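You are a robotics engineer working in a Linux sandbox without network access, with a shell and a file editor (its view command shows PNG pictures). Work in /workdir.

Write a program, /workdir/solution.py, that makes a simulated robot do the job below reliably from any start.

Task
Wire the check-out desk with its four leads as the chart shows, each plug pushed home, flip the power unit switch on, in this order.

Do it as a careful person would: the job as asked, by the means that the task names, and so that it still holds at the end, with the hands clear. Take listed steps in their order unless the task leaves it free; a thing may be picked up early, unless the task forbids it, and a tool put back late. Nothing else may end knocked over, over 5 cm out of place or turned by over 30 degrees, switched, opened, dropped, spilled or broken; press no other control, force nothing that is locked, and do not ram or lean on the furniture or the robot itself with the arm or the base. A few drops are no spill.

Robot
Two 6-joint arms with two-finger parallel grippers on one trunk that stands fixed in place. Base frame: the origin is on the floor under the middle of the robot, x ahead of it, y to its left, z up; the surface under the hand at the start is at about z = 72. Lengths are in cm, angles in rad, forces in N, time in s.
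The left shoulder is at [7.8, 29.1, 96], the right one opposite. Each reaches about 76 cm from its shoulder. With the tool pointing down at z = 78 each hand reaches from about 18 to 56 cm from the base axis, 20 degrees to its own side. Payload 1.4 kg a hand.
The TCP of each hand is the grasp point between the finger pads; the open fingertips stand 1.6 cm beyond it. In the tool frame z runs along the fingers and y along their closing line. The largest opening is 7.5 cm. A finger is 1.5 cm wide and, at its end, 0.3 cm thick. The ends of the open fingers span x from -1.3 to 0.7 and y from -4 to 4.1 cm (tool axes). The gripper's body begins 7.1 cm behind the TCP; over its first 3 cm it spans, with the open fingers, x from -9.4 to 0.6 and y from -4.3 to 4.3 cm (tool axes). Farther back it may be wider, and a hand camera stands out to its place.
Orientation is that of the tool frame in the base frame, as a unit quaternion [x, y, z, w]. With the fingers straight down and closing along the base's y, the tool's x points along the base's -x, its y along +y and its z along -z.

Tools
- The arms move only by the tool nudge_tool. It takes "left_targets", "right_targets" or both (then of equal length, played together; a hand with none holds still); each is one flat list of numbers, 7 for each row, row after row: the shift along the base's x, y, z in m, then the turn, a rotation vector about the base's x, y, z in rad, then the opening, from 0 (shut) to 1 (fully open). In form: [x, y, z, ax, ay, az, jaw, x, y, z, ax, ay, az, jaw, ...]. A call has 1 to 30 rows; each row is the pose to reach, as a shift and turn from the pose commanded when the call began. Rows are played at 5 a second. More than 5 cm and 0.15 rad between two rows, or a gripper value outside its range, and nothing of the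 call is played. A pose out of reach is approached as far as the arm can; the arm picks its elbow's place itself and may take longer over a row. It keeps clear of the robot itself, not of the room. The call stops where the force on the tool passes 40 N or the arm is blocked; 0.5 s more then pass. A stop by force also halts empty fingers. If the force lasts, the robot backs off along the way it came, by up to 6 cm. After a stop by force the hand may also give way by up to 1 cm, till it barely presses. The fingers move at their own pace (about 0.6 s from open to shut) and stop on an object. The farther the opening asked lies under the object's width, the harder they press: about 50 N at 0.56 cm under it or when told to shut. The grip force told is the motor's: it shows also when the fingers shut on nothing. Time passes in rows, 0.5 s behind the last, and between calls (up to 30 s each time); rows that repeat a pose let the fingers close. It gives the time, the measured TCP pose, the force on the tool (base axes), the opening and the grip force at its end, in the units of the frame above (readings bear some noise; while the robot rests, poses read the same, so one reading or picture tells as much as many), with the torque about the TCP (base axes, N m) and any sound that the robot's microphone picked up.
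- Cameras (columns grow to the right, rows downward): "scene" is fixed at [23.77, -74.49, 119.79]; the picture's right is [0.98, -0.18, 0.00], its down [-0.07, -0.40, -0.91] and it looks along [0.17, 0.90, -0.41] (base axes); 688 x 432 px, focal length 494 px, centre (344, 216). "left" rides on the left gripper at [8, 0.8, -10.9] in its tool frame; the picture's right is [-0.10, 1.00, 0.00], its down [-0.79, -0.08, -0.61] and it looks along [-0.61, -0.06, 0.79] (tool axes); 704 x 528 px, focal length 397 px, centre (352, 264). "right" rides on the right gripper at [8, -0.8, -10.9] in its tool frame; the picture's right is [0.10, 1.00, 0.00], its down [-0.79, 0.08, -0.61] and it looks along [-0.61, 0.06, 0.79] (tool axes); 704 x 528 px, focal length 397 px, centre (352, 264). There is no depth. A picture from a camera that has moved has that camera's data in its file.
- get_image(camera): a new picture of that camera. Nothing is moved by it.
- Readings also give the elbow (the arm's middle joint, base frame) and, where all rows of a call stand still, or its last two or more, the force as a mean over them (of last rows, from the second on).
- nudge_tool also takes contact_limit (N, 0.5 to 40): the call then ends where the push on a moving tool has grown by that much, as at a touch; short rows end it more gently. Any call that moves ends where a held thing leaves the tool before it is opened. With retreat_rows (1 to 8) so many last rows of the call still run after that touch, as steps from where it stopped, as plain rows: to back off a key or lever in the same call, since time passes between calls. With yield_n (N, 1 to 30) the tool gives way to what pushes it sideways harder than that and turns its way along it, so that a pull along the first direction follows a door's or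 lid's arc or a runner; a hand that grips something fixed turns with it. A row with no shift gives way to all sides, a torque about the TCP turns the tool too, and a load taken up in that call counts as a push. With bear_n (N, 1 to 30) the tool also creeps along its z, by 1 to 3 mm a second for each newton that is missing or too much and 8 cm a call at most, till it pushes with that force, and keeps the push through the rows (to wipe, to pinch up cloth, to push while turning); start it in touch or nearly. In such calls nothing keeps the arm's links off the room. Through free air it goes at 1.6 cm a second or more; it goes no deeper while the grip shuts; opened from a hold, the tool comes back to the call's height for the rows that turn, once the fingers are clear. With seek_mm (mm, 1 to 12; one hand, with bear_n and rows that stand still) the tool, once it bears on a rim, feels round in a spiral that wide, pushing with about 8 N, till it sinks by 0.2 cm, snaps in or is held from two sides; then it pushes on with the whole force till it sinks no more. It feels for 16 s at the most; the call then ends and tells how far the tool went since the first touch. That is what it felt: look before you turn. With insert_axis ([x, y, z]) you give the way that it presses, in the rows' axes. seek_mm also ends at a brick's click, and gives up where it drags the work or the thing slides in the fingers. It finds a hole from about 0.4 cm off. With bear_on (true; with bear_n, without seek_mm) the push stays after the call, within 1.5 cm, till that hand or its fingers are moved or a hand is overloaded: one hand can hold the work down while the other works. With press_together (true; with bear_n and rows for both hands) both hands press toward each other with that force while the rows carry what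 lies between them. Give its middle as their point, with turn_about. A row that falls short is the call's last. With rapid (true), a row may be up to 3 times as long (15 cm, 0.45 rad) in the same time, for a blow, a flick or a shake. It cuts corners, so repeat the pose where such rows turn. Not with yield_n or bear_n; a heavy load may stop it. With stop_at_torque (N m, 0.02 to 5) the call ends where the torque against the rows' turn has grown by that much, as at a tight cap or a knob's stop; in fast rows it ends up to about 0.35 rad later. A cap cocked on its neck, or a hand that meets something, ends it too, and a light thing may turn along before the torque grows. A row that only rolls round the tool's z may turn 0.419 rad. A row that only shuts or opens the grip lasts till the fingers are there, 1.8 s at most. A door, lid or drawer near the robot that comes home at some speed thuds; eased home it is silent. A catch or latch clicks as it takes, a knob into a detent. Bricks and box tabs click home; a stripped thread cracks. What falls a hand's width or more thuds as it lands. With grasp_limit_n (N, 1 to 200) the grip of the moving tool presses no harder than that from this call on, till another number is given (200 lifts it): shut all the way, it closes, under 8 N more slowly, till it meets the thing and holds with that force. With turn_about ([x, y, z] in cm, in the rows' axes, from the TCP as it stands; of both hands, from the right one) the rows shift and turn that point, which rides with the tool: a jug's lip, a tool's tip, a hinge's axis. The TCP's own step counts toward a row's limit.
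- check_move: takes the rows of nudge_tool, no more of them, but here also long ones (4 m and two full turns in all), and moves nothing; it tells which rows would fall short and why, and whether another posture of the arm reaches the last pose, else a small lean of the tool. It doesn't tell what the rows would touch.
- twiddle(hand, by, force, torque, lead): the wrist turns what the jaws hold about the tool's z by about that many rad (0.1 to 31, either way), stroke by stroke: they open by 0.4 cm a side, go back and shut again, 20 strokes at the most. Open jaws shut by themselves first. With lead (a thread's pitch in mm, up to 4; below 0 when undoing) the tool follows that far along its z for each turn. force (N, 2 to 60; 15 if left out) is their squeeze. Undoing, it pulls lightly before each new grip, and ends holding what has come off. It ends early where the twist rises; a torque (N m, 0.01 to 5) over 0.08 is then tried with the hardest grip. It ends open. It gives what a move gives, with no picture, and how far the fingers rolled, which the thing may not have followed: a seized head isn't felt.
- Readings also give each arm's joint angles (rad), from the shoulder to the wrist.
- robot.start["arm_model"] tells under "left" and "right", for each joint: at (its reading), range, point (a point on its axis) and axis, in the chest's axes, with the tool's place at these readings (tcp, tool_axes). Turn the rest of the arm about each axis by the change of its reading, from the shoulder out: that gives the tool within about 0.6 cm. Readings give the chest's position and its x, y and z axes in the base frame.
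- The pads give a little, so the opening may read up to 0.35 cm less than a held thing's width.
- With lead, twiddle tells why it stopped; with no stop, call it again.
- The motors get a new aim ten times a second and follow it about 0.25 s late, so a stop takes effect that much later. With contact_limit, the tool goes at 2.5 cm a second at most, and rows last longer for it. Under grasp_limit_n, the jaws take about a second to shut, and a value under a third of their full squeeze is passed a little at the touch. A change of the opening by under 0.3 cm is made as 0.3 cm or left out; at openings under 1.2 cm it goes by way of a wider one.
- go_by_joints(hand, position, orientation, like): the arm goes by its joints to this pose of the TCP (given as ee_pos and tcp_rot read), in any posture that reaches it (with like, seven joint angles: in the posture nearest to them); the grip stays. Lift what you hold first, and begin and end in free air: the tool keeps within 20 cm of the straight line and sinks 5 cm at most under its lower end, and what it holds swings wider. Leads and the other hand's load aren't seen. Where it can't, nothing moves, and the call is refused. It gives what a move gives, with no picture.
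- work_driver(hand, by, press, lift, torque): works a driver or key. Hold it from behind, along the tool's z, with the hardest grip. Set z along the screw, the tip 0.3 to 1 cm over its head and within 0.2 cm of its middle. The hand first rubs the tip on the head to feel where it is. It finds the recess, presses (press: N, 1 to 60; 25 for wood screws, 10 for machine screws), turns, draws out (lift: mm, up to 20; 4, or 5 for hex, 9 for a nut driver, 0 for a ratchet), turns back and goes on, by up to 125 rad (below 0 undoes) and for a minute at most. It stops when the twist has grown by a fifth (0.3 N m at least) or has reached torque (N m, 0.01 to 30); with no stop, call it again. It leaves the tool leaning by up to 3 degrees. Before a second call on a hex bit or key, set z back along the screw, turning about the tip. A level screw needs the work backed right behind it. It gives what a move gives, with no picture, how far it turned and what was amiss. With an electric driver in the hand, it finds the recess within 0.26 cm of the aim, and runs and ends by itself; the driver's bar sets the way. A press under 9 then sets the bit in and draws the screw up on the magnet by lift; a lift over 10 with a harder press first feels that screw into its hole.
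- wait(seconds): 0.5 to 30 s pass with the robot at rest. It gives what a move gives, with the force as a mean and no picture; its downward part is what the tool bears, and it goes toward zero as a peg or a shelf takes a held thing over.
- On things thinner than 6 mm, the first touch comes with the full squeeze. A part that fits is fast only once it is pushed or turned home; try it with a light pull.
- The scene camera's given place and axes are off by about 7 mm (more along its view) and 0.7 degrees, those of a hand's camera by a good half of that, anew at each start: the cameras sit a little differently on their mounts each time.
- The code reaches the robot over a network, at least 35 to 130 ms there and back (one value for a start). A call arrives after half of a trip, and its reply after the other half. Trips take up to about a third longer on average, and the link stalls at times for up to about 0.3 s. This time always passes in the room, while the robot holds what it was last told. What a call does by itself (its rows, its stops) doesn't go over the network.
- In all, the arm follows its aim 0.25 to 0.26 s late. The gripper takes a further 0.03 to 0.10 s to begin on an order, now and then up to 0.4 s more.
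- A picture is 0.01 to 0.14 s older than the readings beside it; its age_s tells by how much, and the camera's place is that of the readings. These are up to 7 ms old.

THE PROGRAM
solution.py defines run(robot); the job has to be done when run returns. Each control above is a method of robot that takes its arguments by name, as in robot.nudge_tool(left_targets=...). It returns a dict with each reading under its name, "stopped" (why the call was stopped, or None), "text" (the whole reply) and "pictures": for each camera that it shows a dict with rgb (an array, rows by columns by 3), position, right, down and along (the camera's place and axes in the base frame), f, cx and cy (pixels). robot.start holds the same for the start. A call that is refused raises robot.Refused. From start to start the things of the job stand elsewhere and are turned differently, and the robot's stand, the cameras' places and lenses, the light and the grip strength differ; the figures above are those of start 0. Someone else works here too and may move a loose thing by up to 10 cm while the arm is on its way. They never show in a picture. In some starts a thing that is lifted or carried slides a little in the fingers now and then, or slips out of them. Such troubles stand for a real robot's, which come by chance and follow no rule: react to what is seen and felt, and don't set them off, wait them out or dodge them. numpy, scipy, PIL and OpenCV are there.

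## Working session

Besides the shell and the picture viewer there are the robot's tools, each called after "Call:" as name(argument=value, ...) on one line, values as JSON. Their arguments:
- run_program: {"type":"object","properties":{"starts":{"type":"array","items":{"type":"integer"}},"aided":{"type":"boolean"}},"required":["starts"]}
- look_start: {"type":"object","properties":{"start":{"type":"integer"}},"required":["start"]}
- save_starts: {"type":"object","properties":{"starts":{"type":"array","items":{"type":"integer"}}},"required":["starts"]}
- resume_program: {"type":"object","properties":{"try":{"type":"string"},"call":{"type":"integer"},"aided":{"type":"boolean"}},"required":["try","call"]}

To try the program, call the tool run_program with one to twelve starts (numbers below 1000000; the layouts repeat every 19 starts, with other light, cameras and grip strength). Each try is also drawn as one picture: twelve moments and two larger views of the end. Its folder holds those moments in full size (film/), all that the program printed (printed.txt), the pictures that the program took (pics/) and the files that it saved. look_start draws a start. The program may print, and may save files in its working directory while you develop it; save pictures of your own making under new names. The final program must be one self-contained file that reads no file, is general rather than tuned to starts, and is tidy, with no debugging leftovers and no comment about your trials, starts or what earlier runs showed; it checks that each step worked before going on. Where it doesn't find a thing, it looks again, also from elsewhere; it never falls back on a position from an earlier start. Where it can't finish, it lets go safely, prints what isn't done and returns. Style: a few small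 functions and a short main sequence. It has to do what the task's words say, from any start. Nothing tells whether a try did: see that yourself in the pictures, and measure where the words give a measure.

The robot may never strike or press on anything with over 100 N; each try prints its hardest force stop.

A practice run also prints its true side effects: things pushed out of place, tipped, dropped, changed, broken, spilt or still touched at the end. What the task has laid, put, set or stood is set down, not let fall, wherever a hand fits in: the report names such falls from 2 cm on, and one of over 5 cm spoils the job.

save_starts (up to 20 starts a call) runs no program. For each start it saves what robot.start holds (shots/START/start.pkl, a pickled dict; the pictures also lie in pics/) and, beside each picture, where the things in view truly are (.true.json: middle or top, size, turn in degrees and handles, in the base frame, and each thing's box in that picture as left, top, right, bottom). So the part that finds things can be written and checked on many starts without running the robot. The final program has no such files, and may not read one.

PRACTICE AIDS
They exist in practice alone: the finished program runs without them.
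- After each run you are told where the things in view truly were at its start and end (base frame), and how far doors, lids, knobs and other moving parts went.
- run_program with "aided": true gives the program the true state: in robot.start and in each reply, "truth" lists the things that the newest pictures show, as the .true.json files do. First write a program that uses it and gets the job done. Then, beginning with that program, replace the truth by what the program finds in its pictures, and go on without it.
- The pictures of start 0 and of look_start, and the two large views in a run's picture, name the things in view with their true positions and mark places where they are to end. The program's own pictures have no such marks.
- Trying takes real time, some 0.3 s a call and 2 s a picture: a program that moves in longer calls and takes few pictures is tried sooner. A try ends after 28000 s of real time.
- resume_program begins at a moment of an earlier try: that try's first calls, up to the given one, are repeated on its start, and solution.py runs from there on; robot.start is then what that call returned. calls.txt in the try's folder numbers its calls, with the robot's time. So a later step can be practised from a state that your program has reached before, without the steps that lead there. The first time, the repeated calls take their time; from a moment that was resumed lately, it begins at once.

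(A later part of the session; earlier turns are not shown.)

View /workdir/view/m_scene0.png

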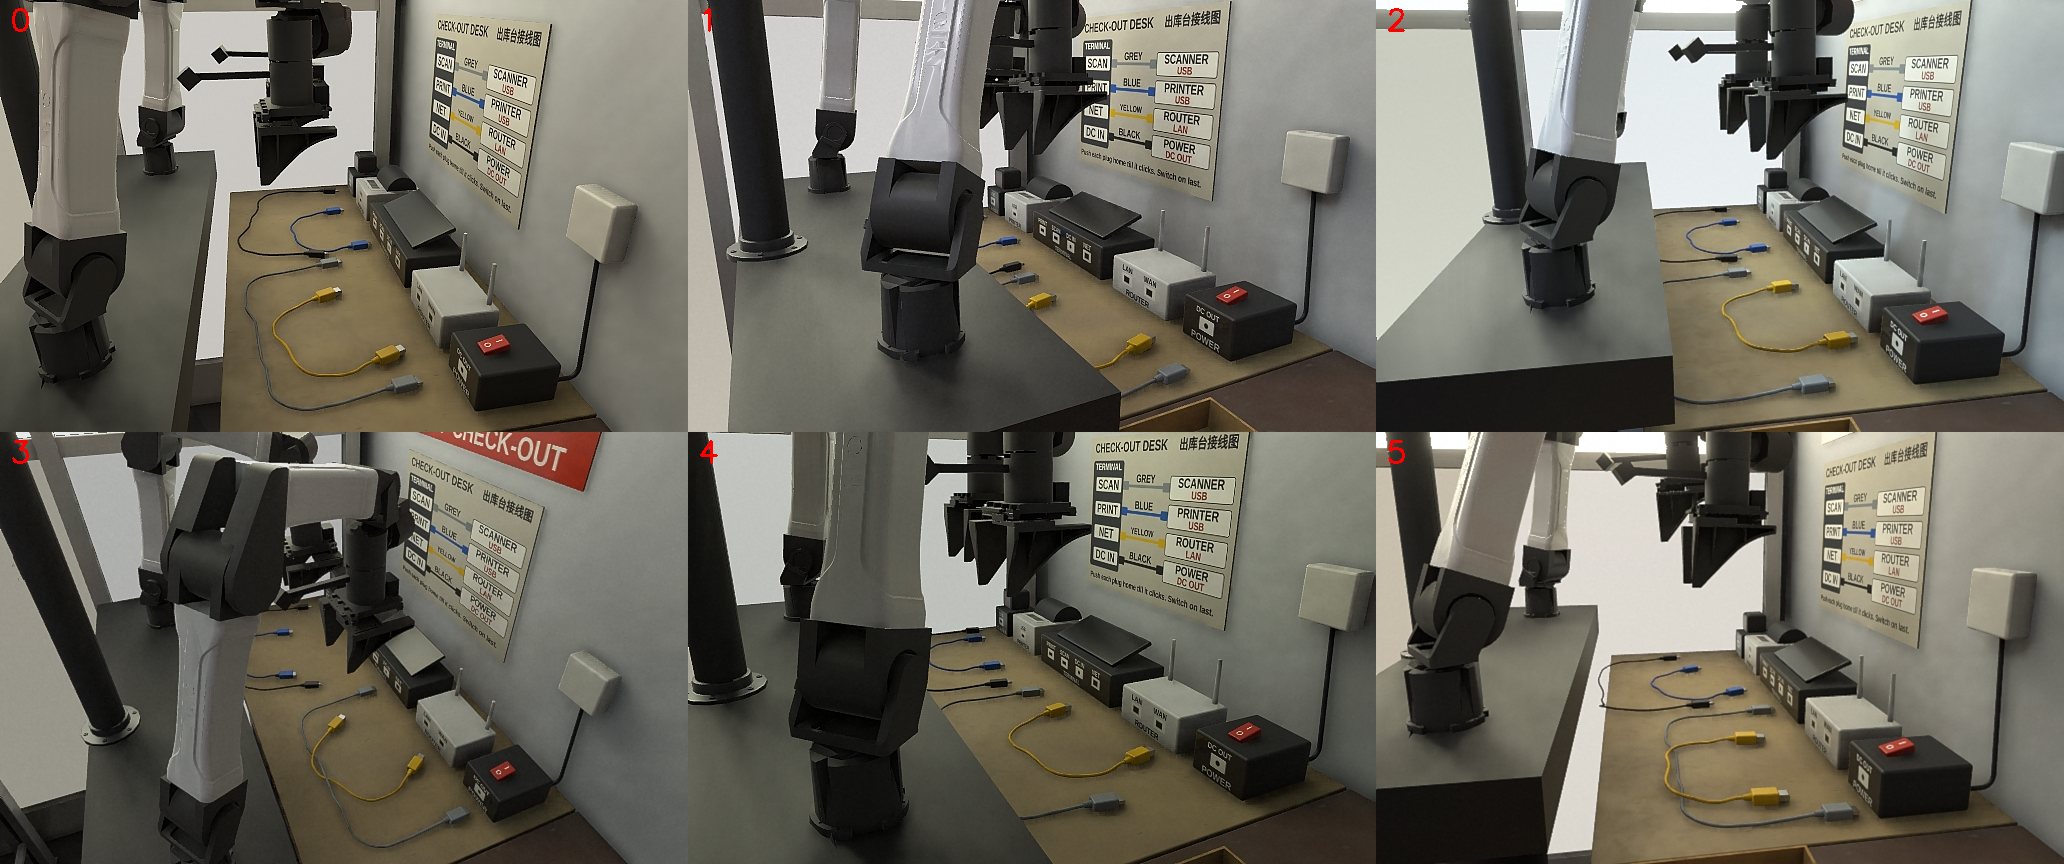

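View /workdir/view/m_right0.png

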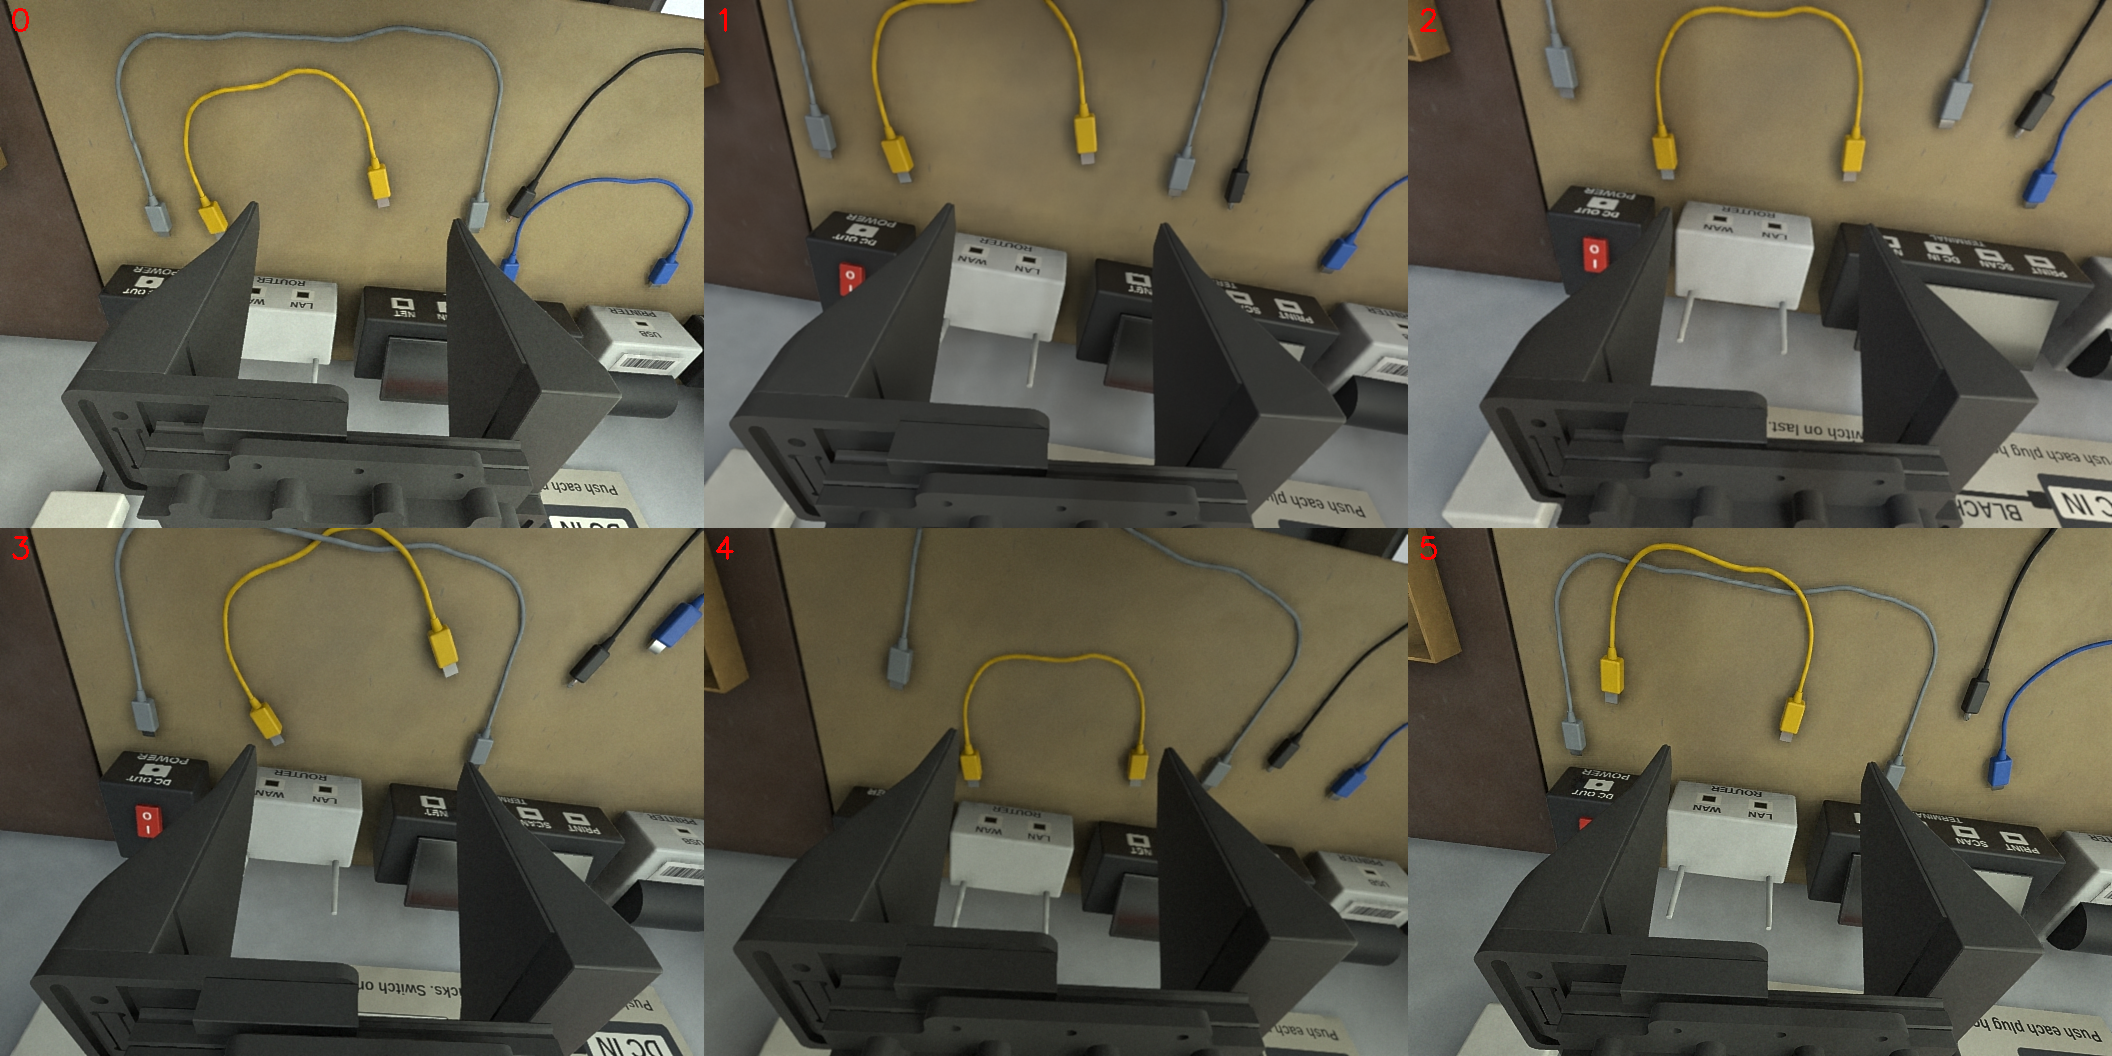

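View /workdir/view/m_scene1.png

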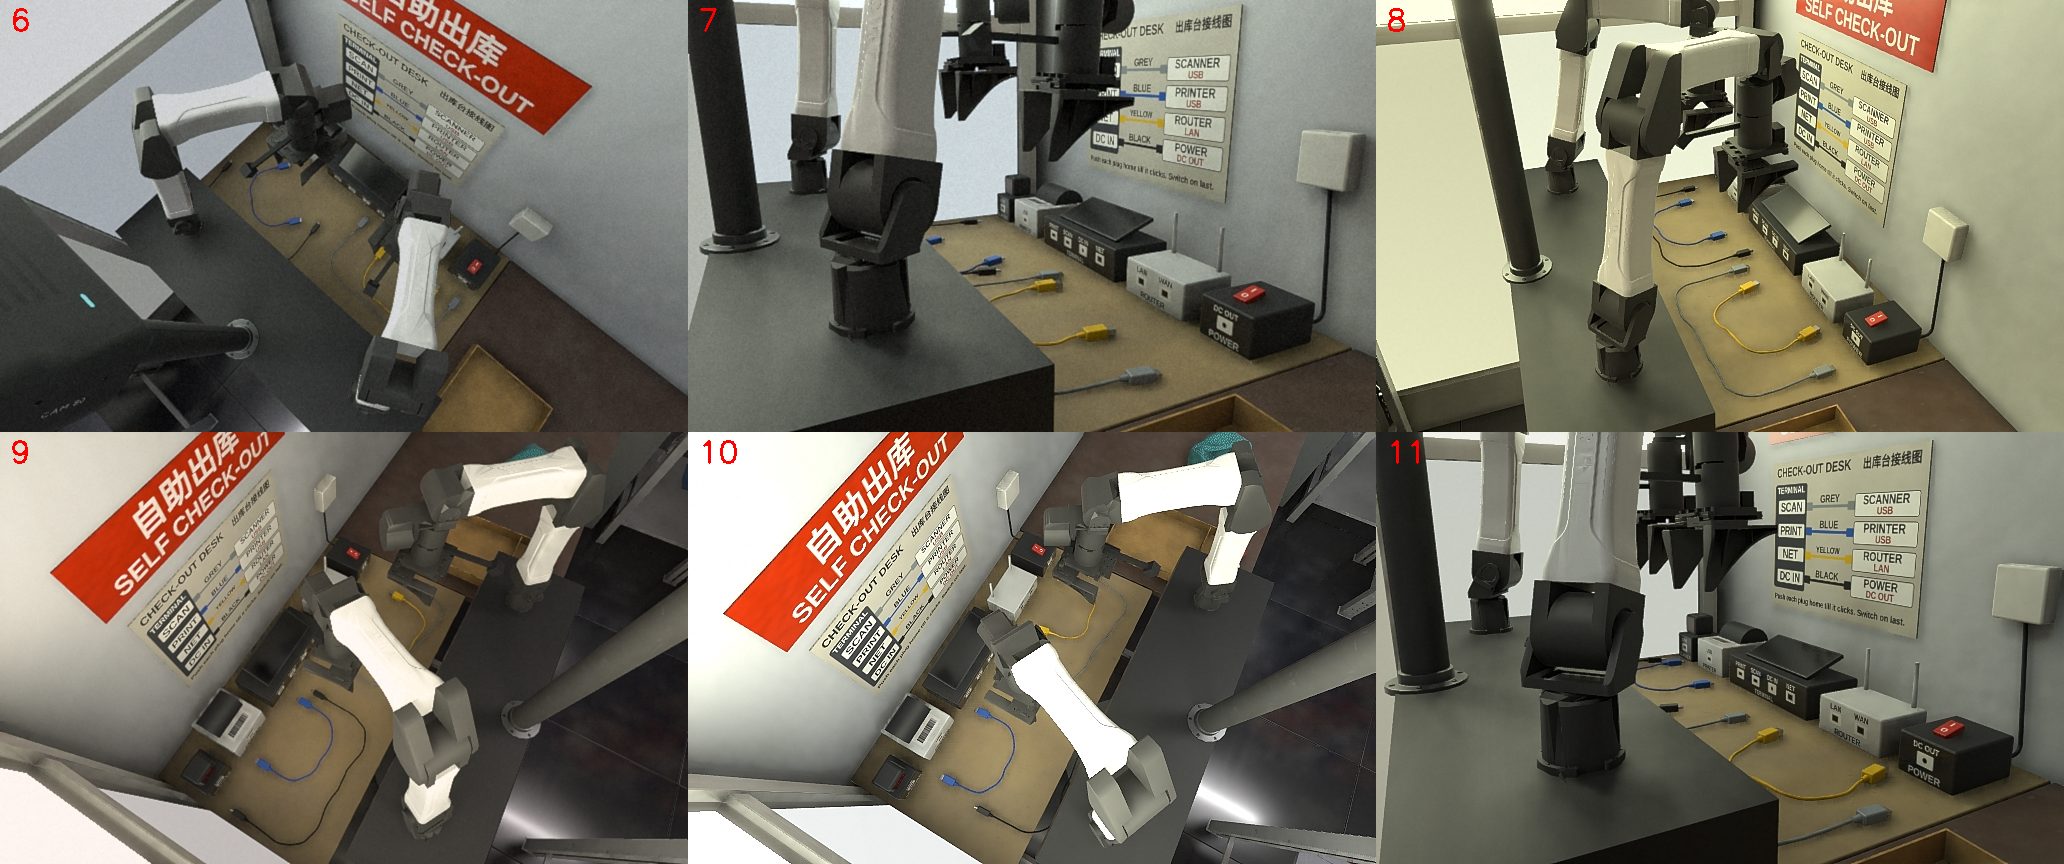

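View /workdir/view/m_scene2.png

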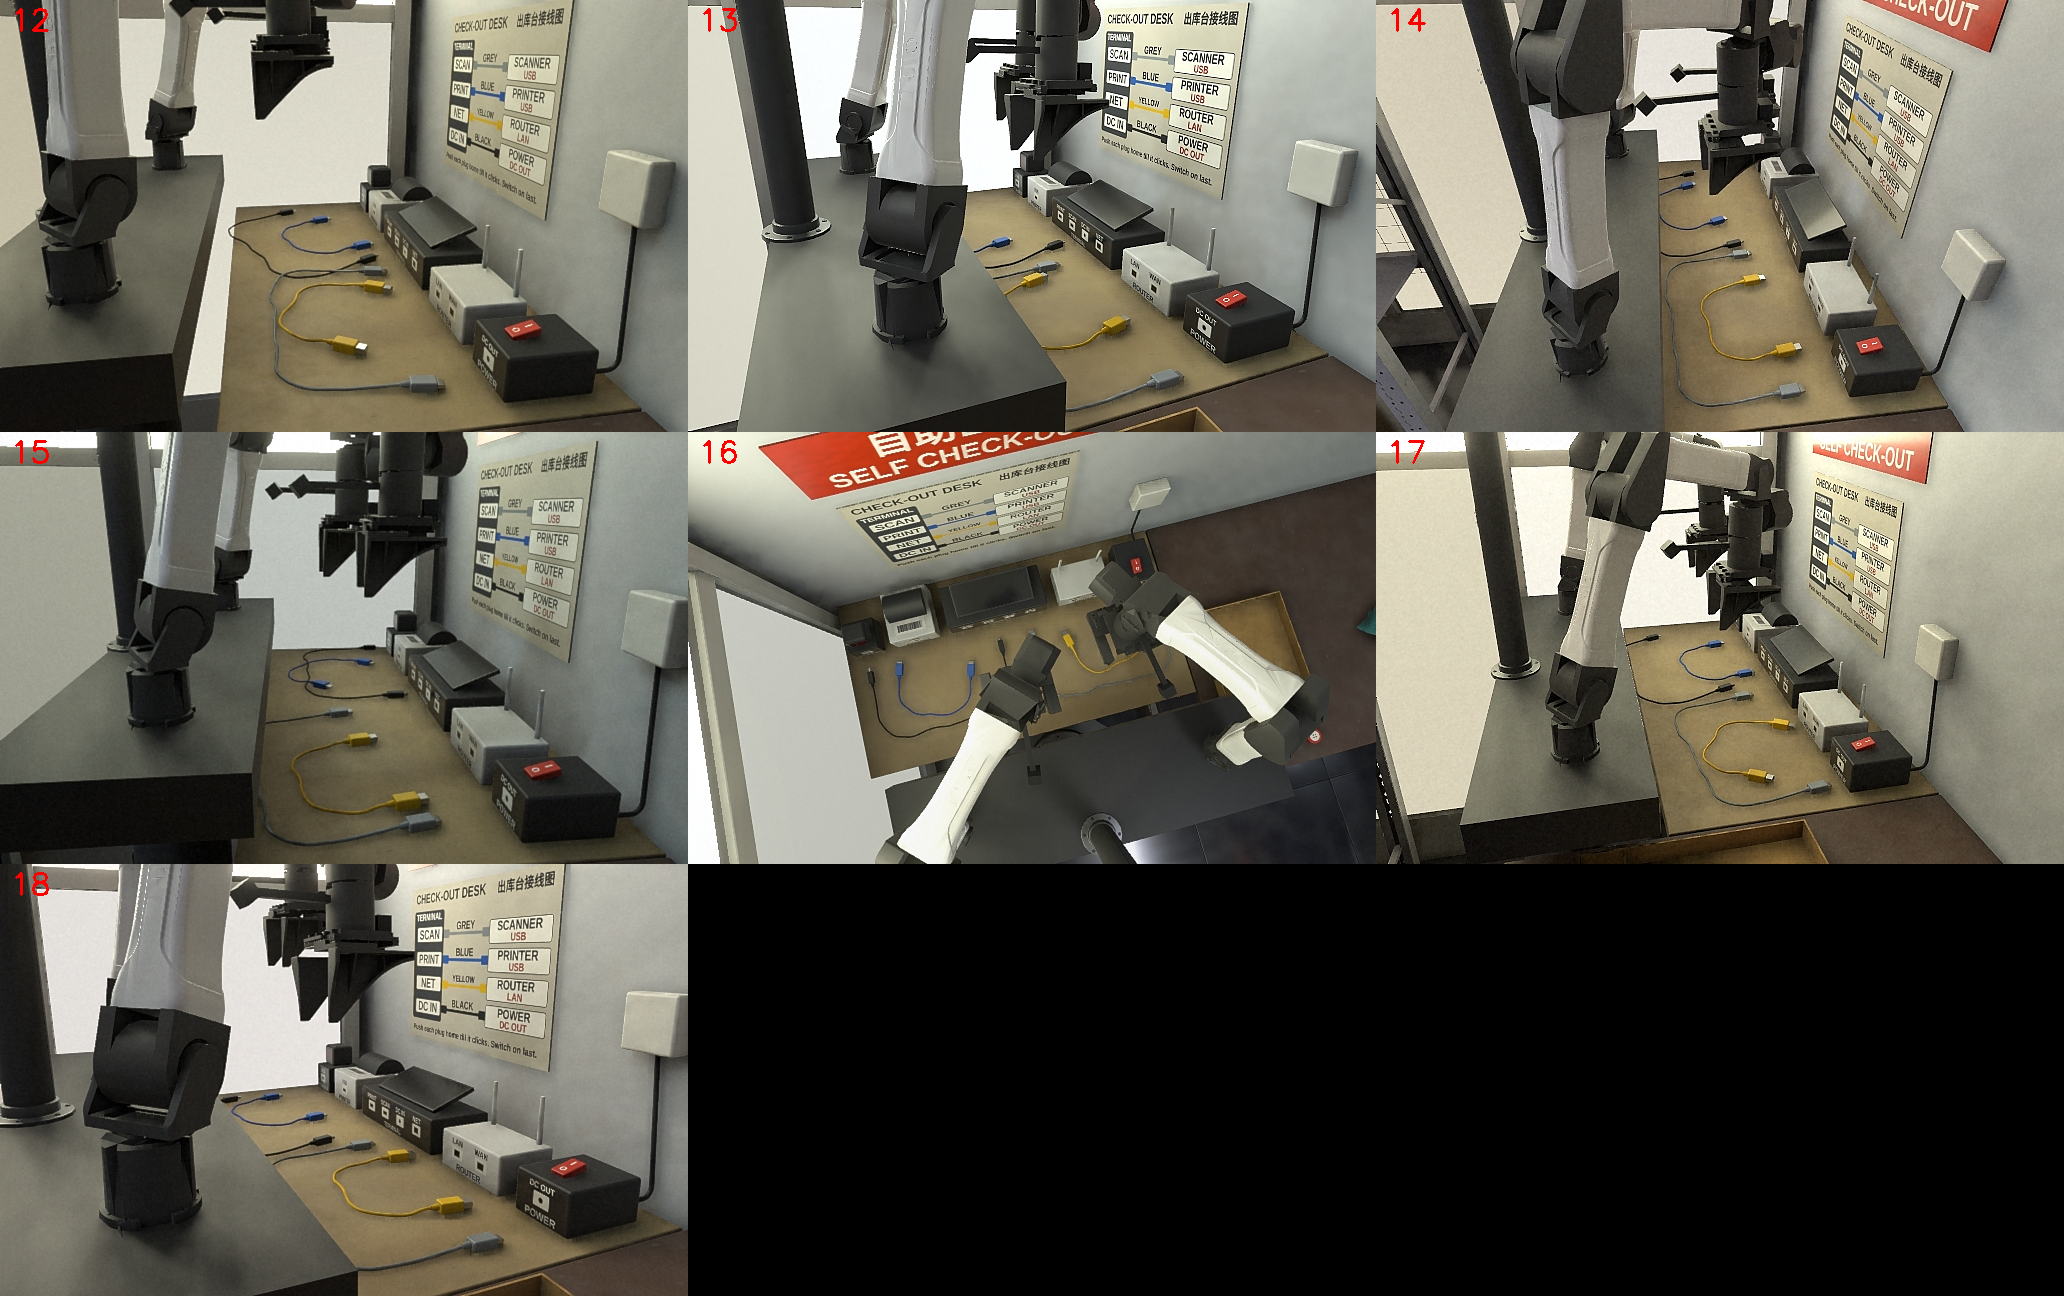

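```bash
cd /workdir; python3 - <<'E'
import json,glob
for s in range(19):
    th={}
    for f in glob.glob(f'shots/{s}/pics/*.true.json'):
        for t in json.load(open(f))['things']:
            th[(t['name'],tuple(t['centre']))]=t
    print(s,' | '.join(f"{k[0][:3]} {k[1][0]:.1f},{k[1][1]:.1f} {t.get('yaw',0)+90:.0f}" for k,t in sorted(th.items(),key=lambda kv:kv[0][1][1]) if 'lead' not in k[0]), [ (t['axis'],t['centre'][2]) for k,t in th.items() if 'switch' in k[0]])
E
```

```text
0 pow 53.5,-27.5 90 | gre 42.1,-26.1 7 | yel 41.7,-20.3 20 | yel 35.5,-3.3 20 | gre 37.8,7.6 7 | bla 36.0,11.8 -14 | blu 45.1,13.7 7 | blu 42.9,32.1 7 | bla 44.1,45.3 -14 [([0.0, 1.0, 0.0], 78.3)]
1 gre 35.8,-26.5 5 | pow 48.5,-22.5 90 | yel 36.7,-19.2 17 | yel 31.3,-2.1 17 | gre 32.9,7.4 5 | bla 33.2,13.1 9 | blu 38.4,26.6 -1 | blu 38.6,45.1 -1 | bla 27.6,47.1 9 [([0.0, 1.0, 0.0], 78.3)]
2 gre 32.8,-30.5 4 | pow 48.5,-27.5 90 | yel 39.3,-21.8 8 | yel 36.8,-3.9 8 | gre 30.6,3.4 4 | bla 30.5,10.6 -7 | blu 37.1,15.2 8 | blu 34.6,33.5 8 | bla 34.5,44.9 -7 [([0.0, 1.0, 0.0], 78.3)]
3 gre 44.5,-28.6 2 | pow 53.5,-27.5 90 | yel 43.6,-16.8 33 | yel 33.9,-1.6 34 | gre 43.5,5.4 2 | bla 33.3,12.0 -19 | blu 29.0,17.6 -17 | blu 33.3,35.0 -16 | bla 42.1,45.3 -12 [([0.0, 1.0, 0.0], 78.3)]
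4 pow 53.5,-22.5 90 | gre 33.9,-20.7 -10 | yel 44.0,-13.6 11 | yel 40.7,4.0 11 | gre 40.0,12.8 -10 | bla 36.4,18.8 -11 | blu 38.6,27.9 -9 | blu 41.5,46.2 -9 | bla 43.3,52.6 -11 [([0.0, 1.0, 0.0], 78.3)]
5 gre 45.1,-30.5 0 | pow 53.5,-27.5 90 | yel 38.2,-26.0 -4 | yel 39.8,-8.5 -5 | gre 44.9,3.5 0 | bla 35.1,8.2 4 | blu 42.6,14.4 20 | blu 36.1,31.7 20 | bla 32.5,42.6 4 [([0.0, 1.0, 0.0], 78.3)]
6 gre 38.4,-34.9 -2 | pow 48.5,-32.5 90 | yel 36.7,-28.7 2 | yel 36.1,-10.7 2 | gre 39.4,-0.9 -2 | bla 28.9,8.5 5 | blu 26.4,14.6 -35 | blu 37.2,29.6 -36 | bla 25.5,42.8 6 [([0.0, 1.0, 0.0], 78.3)]
7 gre 34.9,-29.5 -10 | pow 53.5,-27.5 90 | yel 36.2,-18.2 -6 | yel 38.0,-0.3 -6 | gre 40.9,4.0 -10 | bla 32.0,10.6 -15 | blu 35.0,15.4 20 | blu 28.8,32.8 20 | bla 41.0,43.9 -15 [([0.0, 1.0, 0.0], 78.3)]
8 gre 41.0,-30.8 3 | pow 53.5,-27.5 90 | yel 43.4,-21.1 17 | yel 38.2,-3.8 16 | gre 39.0,3.2 3 | bla 42.3,8.7 3 | blu 39.2,17.7 7 | blu 36.9,36.1 7 | bla 40.4,43.1 3 [([0.0, 1.0, 0.0], 78.3)]
9 gre 37.6,-31.4 -11 | pow 53.5,-27.5 90 | yel 36.3,-24.1 -4 | yel 37.6,-6.2 -4 | gre 44.1,1.9 -11 | bla 40.8,14.0 -2 | blu 42.8,17.7 -1 | blu 43.3,36.2 -1 | bla 41.9,48.5 -2 [([0.0, 1.0, 0.0], 78.3)]
10 gre 38.9,-31.0 -9 | pow 53.5,-27.5 90 | yel 44.1,-25.4 9 | yel 41.3,-7.6 9 | gre 44.0,2.6 -9 | bla 33.1,6.8 3 | blu 43.8,20.8 4 | blu 42.5,39.3 4 | bla 31.4,41.3 3 [([0.0, 1.0, 0.0], 78.3)]
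11 gre 37.3,-31.1 -3 | pow 53.5,-27.5 90 | yel 44.7,-23.8 15 | yel 40.0,-6.4 15 | gre 39.3,2.8 -3 | bla 31.7,12.6 -18 | blu 42.8,22.4 -7 | blu 45.0,40.8 -7 | bla 42.2,45.5 -18 [([0.0, 1.0, 0.0], 78.3)]
12 gre 41.5,-32.7 -7 | pow 53.5,-32.5 90 | yel 34.3,-23.4 -32 | yel 42.0,-6.7 -30 | gre 43.1,-0.1 -11 | bla 43.5,5.6 29 | blu 43.8,12.8 19 | blu 37.7,30.3 19 | bla 30.6,37.3 24 [([0.0, 1.0, 0.0], 78.3)]
13 gre 35.1,-32.2 2 | pow 48.5,-27.5 90 | yel 35.6,-19.5 18 | yel 30.1,-2.4 18 | gre 34.2,1.8 1 | bla 39.5,9.8 19 | blu 30.1,14.9 18 | blu 25.1,32.6 19 [([0.0, 1.0, 0.0], 78.3)]
14 gre 35.4,-30.0 4 | pow 48.5,-27.5 90 | yel 36.9,-22.4 8 | yel 34.3,-4.6 8 | gre 33.1,4.0 4 | bla 32.4,7.8 14 | blu 29.8,17.2 20 | blu 23.5,34.6 20 | bla 24.3,41.4 13 [([0.0, 1.0, 0.0], 78.3)]
15 gre 34.2,-32.8 10 | pow 48.5,-32.5 90 | yel 33.7,-28.4 11 | yel 30.4,-10.7 11 | gre 28.1,0.7 10 | bla 39.9,8.7 -1 | blu 26.0,15.6 -39 | blu 37.1,30.5 -37 | bla 40.3,43.2 -1 [([0.0, 1.0, 0.0], 78.3)]
16 gre 42.4,-31.3 -1 | pow 53.5,-27.5 90 | yel 44.1,-23.7 13 | yel 40.1,-6.2 13 | gre 42.7,2.7 -1 | bla 42.9,11.2 -1 | blu 38.8,20.4 -15 | blu 43.6,38.2 -15 | bla 43.4,45.7 -1 [([0.0, 1.0, 0.0], 78.3)]
17 gre 44.5,-29.8 7 | pow 53.5,-27.5 90 | yel 35.6,-24.8 -31 | yel 45.1,-9.5 -32 | gre 40.5,3.9 7 | bla 37.8,8.5 21 | blu 44.0,14.6 10 | blu 40.9,32.9 10 | bla 25.5,40.8 20 [([0.0, 1.0, 0.0], 78.3)]
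18 gre 39.9,-24.3 -2 | pow 53.5,-22.5 90 | yel 41.8,-15.4 -7 | yel 44.1,2.5 -7 | gre 40.8,9.7 -2 | bla 35.9,14.5 14 | blu 39.6,28.1 11 | blu 36.0,46.3 11 | bla 27.3,47.9 14 [([0.0, 1.0, 0.0], 78.3)]
```

```bash
cd /workdir; cat > dev/base.py <<'E'
import numpy as np, pickle, os, time
from scipy.spatial.transform import Rotation as Rot
DOWN=np.diag([-1.,1,-1])
def ori(tilt,yaw=0.,roll=0.):
    return Rot.from_euler('z',yaw,degrees=True).as_matrix()@Rot.from_euler('x',roll,degrees=True).as_matrix()@Rot.from_euler('y',-tilt,degrees=True).as_matrix()@DOWN
class Arm:
    def __init__(s,robot,side):
        s.r=robot; s.side=side; s.note(robot.start); s.cp=s.p.copy(); s.cR=s.R.copy(); s.jaw=1.
    def note(s,rep):
        s.rep=rep; s.p=np.array(rep[s.side+'_ee_pos'],float); s.R=Rot.from_quat(rep[s.side+'_tcp_rot']).as_matrix()
    def rows(s,p,R,jaw,step=3.,hold=0):
        d=np.array(p,float)-s.cp; w=Rot.from_matrix(R@s.cR.T).as_rotvec()
        n=int(max(1,np.ceil(np.linalg.norm(d)/step),np.ceil(np.linalg.norm(w)/.12)))
        rows=[[*(d*k/n/100),*(w*k/n),jaw] for k in range(1,n+1)]
        rows+=[rows[-1]]*hold
        return [float(x) for r in rows for x in r]
    def go(s,p,R=None,jaw=None,step=3.,hold=0,**kw):
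        R=s.cR if R is None else R; jaw=s.jaw if jaw is None else jaw
        rep=s.r.nudge_tool(**{s.side+'_targets':s.rows(p,R,jaw,step,hold)},**kw)
        s.note(rep); s.cp=np.array(p,float); s.cR=R; s.jaw=jaw
        print(s.side,'t',rep['t'],'cmd',np.round(s.cp,2),'err',np.round(s.p-s.cp,2),np.round(np.degrees(Rot.from_matrix(s.R@s.cR.T).as_rotvec()),1),'F',rep[s.side+'_ft_force'],rep['stopped'],list(rep['pictures']))
        return rep
LOG=[]
def snap(robot,cam,tag=''):
    rep=robot.get_image(camera=cam)
    LOG.append((tag,cam,rep))
    return rep
def save(name='log.pkl'):
    pickle.dump(LOG,open(name,'wb'))
E
cat dev/base.py > solution.py; cat >> solution.py <<'E'
def run(robot):
    print(os.getcwd(), os.listdir('.'), os.path.exists('/workdir/dev/base.py'))
    print(robot.start.get('truth'))
    R=Arm(robot,'right'); L=Arm(robot,'left')
    L.go([32,35,97],ori(0))
    print(L.rep['text'])
    t=time.time()
    for y in [-27.5,-15,0,12]:
        R.go([40,y,90],ori(25))
        rep=snap(robot,'right','hi%g'%y)
        R.go([44,y,81],ori(30))
        rep=snap(robot,'right','lo%g'%y)
        R.go([40,y,90],ori(25))
    print(rep['text'], list(rep), time.time()-t)
    R.go([32,-25,97],ori(0))
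    for y in [47,34,20,10]:
        L.go([40,y,90],ori(25))
        snap(robot,'left','hi%g'%y)
        L.go([44,y,81],ori(30))
        snap(robot,'left','lo%g'%y)
        L.go([40,y,90],ori(25))
    for x in [22,25,28,31,34]:
        for tilt in [0,10,20,30]:
            rep=robot.check_move(left_targets=[*((np.array([x,15,74.])-L.cp)/100),*Rot.from_matrix(ori(tilt)@L.cR.T).as_rotvec(),1.])
            print(x,tilt,rep['text'])
    save()
E
```

```text
(no output)
```

Call:
run_program(starts=[0], aided=true)

```text
start 0: the program ran to its end; ended at 45 s after 62 calls; force stops 0; side effects: none; picture: runs/003_start0/film.png
truly, at the start (base frame, cm): grey lead middle [27.1, -11.0, 72.2]; grey plug middle [37.8, 7.6, 72.6], turned -83.0 degrees; grey plug middle [42.1, -26.1, 72.6], turned -83.0 degrees; blue lead middle [35.5, 21.9, 72.3]; blue plug middle [42.9, 32.1, 72.6], turned -83.0 degrees; blue plug middle [45.1, 13.7, 72.6], turned -83.0 degrees; yellow lead middle [30.4, -14.8, 72.3]; yellow plug middle [35.5, -3.3, 72.7], turned -70.0 degrees; yellow plug middle [41.7, -20.3, 72.7], turned -70.0 degrees; black lead middle [27.4, 31.6, 72.2]; black plug middle [44.1, 45.3, 72.6], turned -104.0 degrees; black plug middle [36.0, 11.8, 72.6], turned -104.0 degrees; power unit switch middle [53.5, -27.5, 78.3], turned to -14.0 degrees (shut -14.0, open 14.0)
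truly, at the end (base frame, cm): grey lead middle [27.1, -11.0, 72.2]; grey plug middle [37.8, 7.6, 72.6], turned -83.0 degrees; grey plug middle [42.1, -26.1, 72.6], turned -83.0 degrees; blue lead middle [35.5, 21.9, 72.3]; blue plug middle [45.1, 13.7, 72.6], turned -83.0 degrees; yellow lead middle [30.4, -14.8, 72.3]; yellow plug middle [35.5, -3.3, 72.7], turned -70.0 degrees; yellow plug middle [41.7, -20.3, 72.7], turned -70.0 degrees; black lead middle [27.4, 31.6, 72.2]; black plug middle [36.0, 11.8, 72.6], turned -104.0 degrees; power unit switch middle [53.5, -27.5, 78.3], turned to -14.0 degrees (shut -14.0, open 14.0); return carton middle [21.7, -51.5, 73.8], turned -90.0 degrees
truly, parts that move: power unit switch turns from -14 (shut) to 14 (open) degrees: -14 at the start, -14 to -14 on the way, -14 at the end
here; it does with the tool turned by [0.0, 0.524, 0.0] rad about the base axes)
22 20 left hand would fall short: row 1 (row 1: the arm would meet the robot's body; short by 8.5 cm and 0.035 rad; no clear posture reaches the last pose from here)
22 30 left hand would fall short: row 1 (row 1: the arm would meet the robot's body; short by 10.1 cm and 0.035 rad; no clear posture reaches the last pose from here)
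25 0 left hand would fall short: row 1 (row 1: the arm would meet the robot's body; short by 1.6 cm and 0.035 rad; no clear posture reaches the last pose from here; it does with the tool turned by [-0.192, 0.192, 0.0] rad about the base axes)
25 10 left hand would fall short: row 1 (row 1: the arm would meet the robot's body; short by 4.6 cm and 0.052 rad; no clear posture reaches the last pose from here; it does with the tool turned by [0.0, 0.262, 0.0] rad about the base axes)
25 20 left hand would fall short: row 1 (row 1: the arm would meet the robot's body; short by 6.8 cm and 0.035 rad; no clear posture reaches the last pose from here; it does with the tool turned by [0.0, 0.524, 0.0] rad about the base axes)
25 30 left hand would fall short: row 1 (row 1: the arm would meet the robot's body; short by 8.6 cm and 0.035 rad; no clear posture reaches the last pose from here)
28 0 every row is in reach
28 10 left hand would fall short: row 1 (row 1: the arm would meet the robot's body; short by 1.6 cm and 0.017 rad; no clear posture reaches the last pose from here; it does with the tool turned by [-0.175, 0.192, -0.035] rad about the base axes)
28 20 left hand would fall short: row 1 (row 1: the arm would meet the robot's body; short by 4.2 cm and 0.017 rad; no clear posture reaches the last pose from here; it does with the tool turned by [0.0, 0.262, 0.0] rad about the base axes)
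28 30 left hand would fall short: row 1 (row 1: the arm would meet the robot's body; short by 5.7 cm and 0.017 rad; no clear posture reaches the last pose from here; it does with the tool turned by [0.0, 0.524, 0.0] rad about the base axes)
31 0 every row is in reach
31 10 every row is in reach
31 20 every row is in reach
31 30 left hand would fall short: row 1 (row 1: the arm would meet the robot's body; short by 0.9 cm and 0.0 rad; no clear posture reaches the last pose from here; it does with the tool turned by [-0.157, 0.192, -0.087] rad about the base axes)
34 0 every row is in reach
34 10 every row is in reach
34 20 every row is in reach
34 30 every row is in reach
```

```bash
cd /workdir; ls runs/003_start0 runs/003_start0/pics; head -c 7000 runs/003_start0/printed.txt | cut -c1-400; head -5 runs/003_start0/calls.txt | cut -c1-300
```

```text
runs/003_start0:
calls.txt
film
film.png
log.pkl
pics
printed.txt
solution.py

runs/003_start0/pics:
000_left.json
000_left.png
000_right.json
000_right.png
000_scene.json
000_scene.png
003_right.json
003_right.png
006_right.json
006_right.png
009_right.json
009_right.png
011_right.json
011_right.png
015_right.json
015_right.png
017_right.json
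017_right.png
021_right.json
021_right.png
023_right.json
023_right.png
028_left.json
028_left.png
030_left.json
030_left.png
034_left.json
034_left.png
036_left.json
036_left.png
039_left.json
039_left.png
042_left.json
042_left.png
045_left.json
045_left.png
047_left.json
047_left.png
/workdir/runs/003_start0 ['.link', 'solution.py', 'printed.txt', 'pics'] True
[{'name': 'grey lead', 'centre': [27.1, -11.0, 72.2], 'corners': [[35.4, 7.3, 72.6], [22.8, 3.8, 72.2], [26.7, -26.4, 72.2], [39.8, -26.5, 72.6]], 'top_z': 72.6}, {'name': 'grey plug', 'centre': [37.8, 7.6, 72.6], 'size': [1.8, 1.3, 5.1], 'yaw': -83.0, 'tilt': 90, 'foot_top_z': [72.0, 73.3]}, {'name': 'grey plug', 'centre': [42.1, -26.1, 72.6], 'size': [1.8, 1.3, 5.1], 'yaw': -83.0, 'tilt': 90, 'f
left t 2.0 cmd [32. 35. 97.] err [-0.62 -0.17 -0.06] [0.3 0.6 1. ] F [-5.4, -1.7, -1.8] None []
t: 2.0
left_ee_pos: [31.38, 34.83, 96.94]
left_tcp_rot: [-0.009, 1.0, 0.003, -0.005]
left_ft_force: [-5.4, -1.7, -1.8]
left_ft_torque: [0.01, 0.02, 0.0]
left_finger_gap: 7.51
left_grasp_force: 0.0
left_joint angles: [-0.159, 0.122, 0.0, 1.738, 1.29, 1.58, -0.141]
left_elbow: [11.2, 30.8, 122.21]
right_ee_pos: [26.46, -7.16, 97.78]
right_tcp_rot: [-0.005, 1.0, -0.002, 0.004]
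right_ft_force: [-0.4, 0.2, -0.5]
right_ft_torque: [0.01, -0.02, -0.01]
right_finger_gap: 7.51
right_grasp_force: 0.1
right_joint angles: [0.747, 0.248, 0.0, 1.552, 1.337, 1.578, 0.738]
right_elbow: [12.19, -24.19, 121.61]
left joints allow a turn about the tool's z of: [1.92, -2.269]
chest position: [-0.0, 0.0, 96.0]
chest axes: [[1.0, 0.0, 0.0], [0.0, 1.0, 0.0], [0.0, 0.0, 1.0]]
right t 4.4 cmd [ 40.  -27.5  90. ] err [-0.4   0.    0.27] [-0.2  0.9 -1.6] F [1.1, 1.9, 2.5] None []
right t 6.0 cmd [ 44.  -27.5  81. ] err [-0.54  0.15  0.32] [-0.1  1.2 -0.3] F [0.1, 0.9, 2.1] None []
right t 7.5 cmd [ 40.  -27.5  90. ] err [ 0.41 -0.03 -0.51] [-0.3 -0.7 -0.1] F [0.0, -0.9, -2.6] None []
right t 9.1 cmd [ 40. -15.  90.] err [-0.04  0.05  0.09] [ 0.9 -0.4  1.4] F [-5.0, -3.2, -1.8] None []
right t 10.6 cmd [ 44. -15.  81.] err [-0.55  0.41  0.48] [0.6 1.2 0.3] F [0.1, 2.4, 1.9] None []
right t 12.2 cmd [ 40. -15.  90.] err [ 0.41 -0.25 -0.77] [-0.2 -0.5 -0. ] F [-0.1, -1.9, -2.3] None []
right t 13.7 cmd [40.  0. 90.] err [0.04 0.24 0.38] [ 1.6 -0.5  1.4] F [-3.5, -4.8, -0.9] None []
right t 15.3 cmd [44.  0. 81.] err [-0.6   0.27  0.76] [0.7 0.8 0.1] F [0.2, 1.6, 1.7] None []
right t 16.8 cmd [40.  0. 90.] err [ 0.47 -0.23 -1.1 ] [-0.5 -0.4  0.2] F [0.5, -0.7, -2.9] None []
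right t 18.2 cmd [40. 12. 90.] err [0.8  1.34 1.3 ] [ 4.1 -2.1  1.3] F [-1.5, -3.5, -0.4] None []
right t 19.8 cmd [44. 12. 81.] err [-0.53  0.25  1.17] [0.9 0.8 0.1] F [-1.1, 0.6, 2.8] None []
right t 21.3 cmd [40. 12. 90.] err [ 0.73  0.35 -0.53] [ 0.5 -1.3  0.5] F [0.4, -1.8, -2.4] None []
taken ['stopped', 'text', 'taken', 'truth', 'pictures'] 24.746617794036865
right t 24.5 cmd [ 32. -25.  97.] err [ 0.66  0.11 -0.19] [-0.7 -0.7 -1.4] F [4.8, 0.4, 1.4] None []
left t 26.3 cmd [40. 47. 90.] err [-0.37 -0.03  0.7 ] [0.5 1.1 1. ] F [0.6, -0.1, 2.6] None []
left t 27.8 cmd [44. 47. 81.] err [-0.53  0.25  0.54] [0.5 0.9 0. ] F [-0.2, 1.6, 2.3] None []
left t 29.3 cmd [40. 47. 90.] err [ 0.36 -0.34 -0.93] [-0.7 -0.5 -0.1] F [0.5, 0.4, -2.8] None []
left t 30.9 cmd [40. 34. 90.] err [-0.03 -0.11 -0.36] [-0.6  1.2 -1.5] F [5.6, 1.5, 0.3] None []
left t 32.5 cmd [44. 34. 81.] err [-0.36  0.06  0.45] [-0.1  1.  -0.3] F [-0.4, 1.8, 1.1] None []
left t 34.0 cmd [40. 34. 90.] err [ 0.3  -0.15 -0.66] [-0.5 -0.7  0.1] F [-1.0, -0.1, -2.7] None []
left t 35.6 cmd [40. 20. 90.] err [-0.07 -0.13  0.08] [-0.9 -0.9 -1.7] F [-5.0, 2.3, -0.6] None []
left t 37.1 cmd [44. 20. 81.] err [-0.46 -0.42  0.46] [-0.4  1.  -0.5] F [0.1, -1.5, 2.1] None []
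left t 38.6 cmd [40. 20. 90.] err [ 0.21  0.23 -0.83] [ 0.2 -0.7 -0.3] F [-0.8, 0.8, -2.1] None []
left t 40.0 cmd [40. 10. 90.] err [-0.11 -0.09  0.21] [-1.  -0.5 -1.6] F [-4.3, 3.3, -1.2] None []
left t 41.6 cmd [44. 10. 81.] err [-0.4  -0.33  0.59] [-0.5  0.9 -0. ] F [0.2, -1.3, 2.4] None []
left t 43.1 cmd [40. 10. 90.] err [ 0.41  0.24 -0.92] [ 0.8 -0.4 -0.3] F [-0.2, 0.9, -3.0] None []
22 0 left hand would fall short: row 1 (row 1: the arm would meet the robot's body; short by 3.0 cm and 0.052 rad; no clear posture reaches the last pose from here; it does with the tool turned by [0.0, 0.262, 0.0] rad about the base axes)
22 10 left hand would fall short: row 1 (row 1: the arm would meet the robot's body; short by 5.9 cm and 0.07 rad; no clear posture reaches the last pose from here; it does with the tool turned by [0.0, 0.524, 0.0] rad about the base axes)
22 20 left hand would fall short: row 1 (row 1: the arm would meet the robot's body; short by 8.5 cm and 0.035 rad; no clear posture reaches the last pose from here)
22 30 left hand would fall short: row 1 (row 1: the arm would meet the robot's body; short by 10.1 cm and 0.035 rad; no clear posture reaches the last pose from here)
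25 0 left hand would fall short: row 1 (row 1: the arm would meet the robot's body; short by 1.6 cm and 0.035 rad; no clear posture reaches the last pose from here; it does with the tool turned by [-0.192, 0.192, 0.0] rad about the base axes)
25 10 left hand would fall short: row 1 (row 1: the arm would meet the robot's body; short by 4.6 cm and 0.052 rad; no clear posture reaches the last pose from here; it does with the tool turned by [0.0, 0.262, 0.0] rad about the base axes)
25 20 left hand would fall short: row 1 (row 1: the arm would meet the robot's body; short by 6.8 cm and 0.035 rad; no clear posture reaches the last pose from here; it does with the tool turned by [0.0, 0.524, 0.0] rad about the base axes)
25 30 left hand would fall short: row 1 (row 1: the arm would meet the robot's 
1 2.0 s nudge_tool
2 4.4 s nudge_tool
3 4.5 s get_image
4 6.0 s nudge_tool
5 6.0 s get_image
```

```bash
cd /workdir; cat > dev/grid.py <<'E'
import sys,cv2,numpy as np
out=sys.argv[1]; n=int(sys.argv[2]); sc=float(sys.argv[3]); fs=sys.argv[4:]
ims=[]
for f in fs:
    im=cv2.imread(f)
    if 'scene' not in f and 'film' not in f and 'dbg' not in f: im=im[::-1,::-1].copy()
    im=cv2.resize(im,None,fx=sc,fy=sc,interpolation=cv2.INTER_AREA if sc<1 else cv2.INTER_CUBIC)
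    cv2.putText(im,f.split('/')[-1][:-4],(5,18),0,.55,(0,255,255),1)
    ims.append(im)
h=max(i.shape[0] for i in ims); w=max(i.shape[1] for i in ims)
ims=[cv2.copyMakeBorder(i,0,h-i.shape[0],0,w-i.shape[1],0) for i in ims]
while len(ims)%n: ims.append(np.zeros_like(ims[0]))
cv2.imwrite(out,np.vstack([np.hstack(ims[i:i+n]) for i in range(0,len(ims),n)]))
E
P=runs/003_start0/pics; python3 dev/grid.py view/a.png 3 1 $P/0{03,06,11,17,21,23}_right.png;  python3 dev/grid.py view/b.png 3 1 $P/0{28,30,36,39,42,47}_left.png
```

```text
(no output)
```

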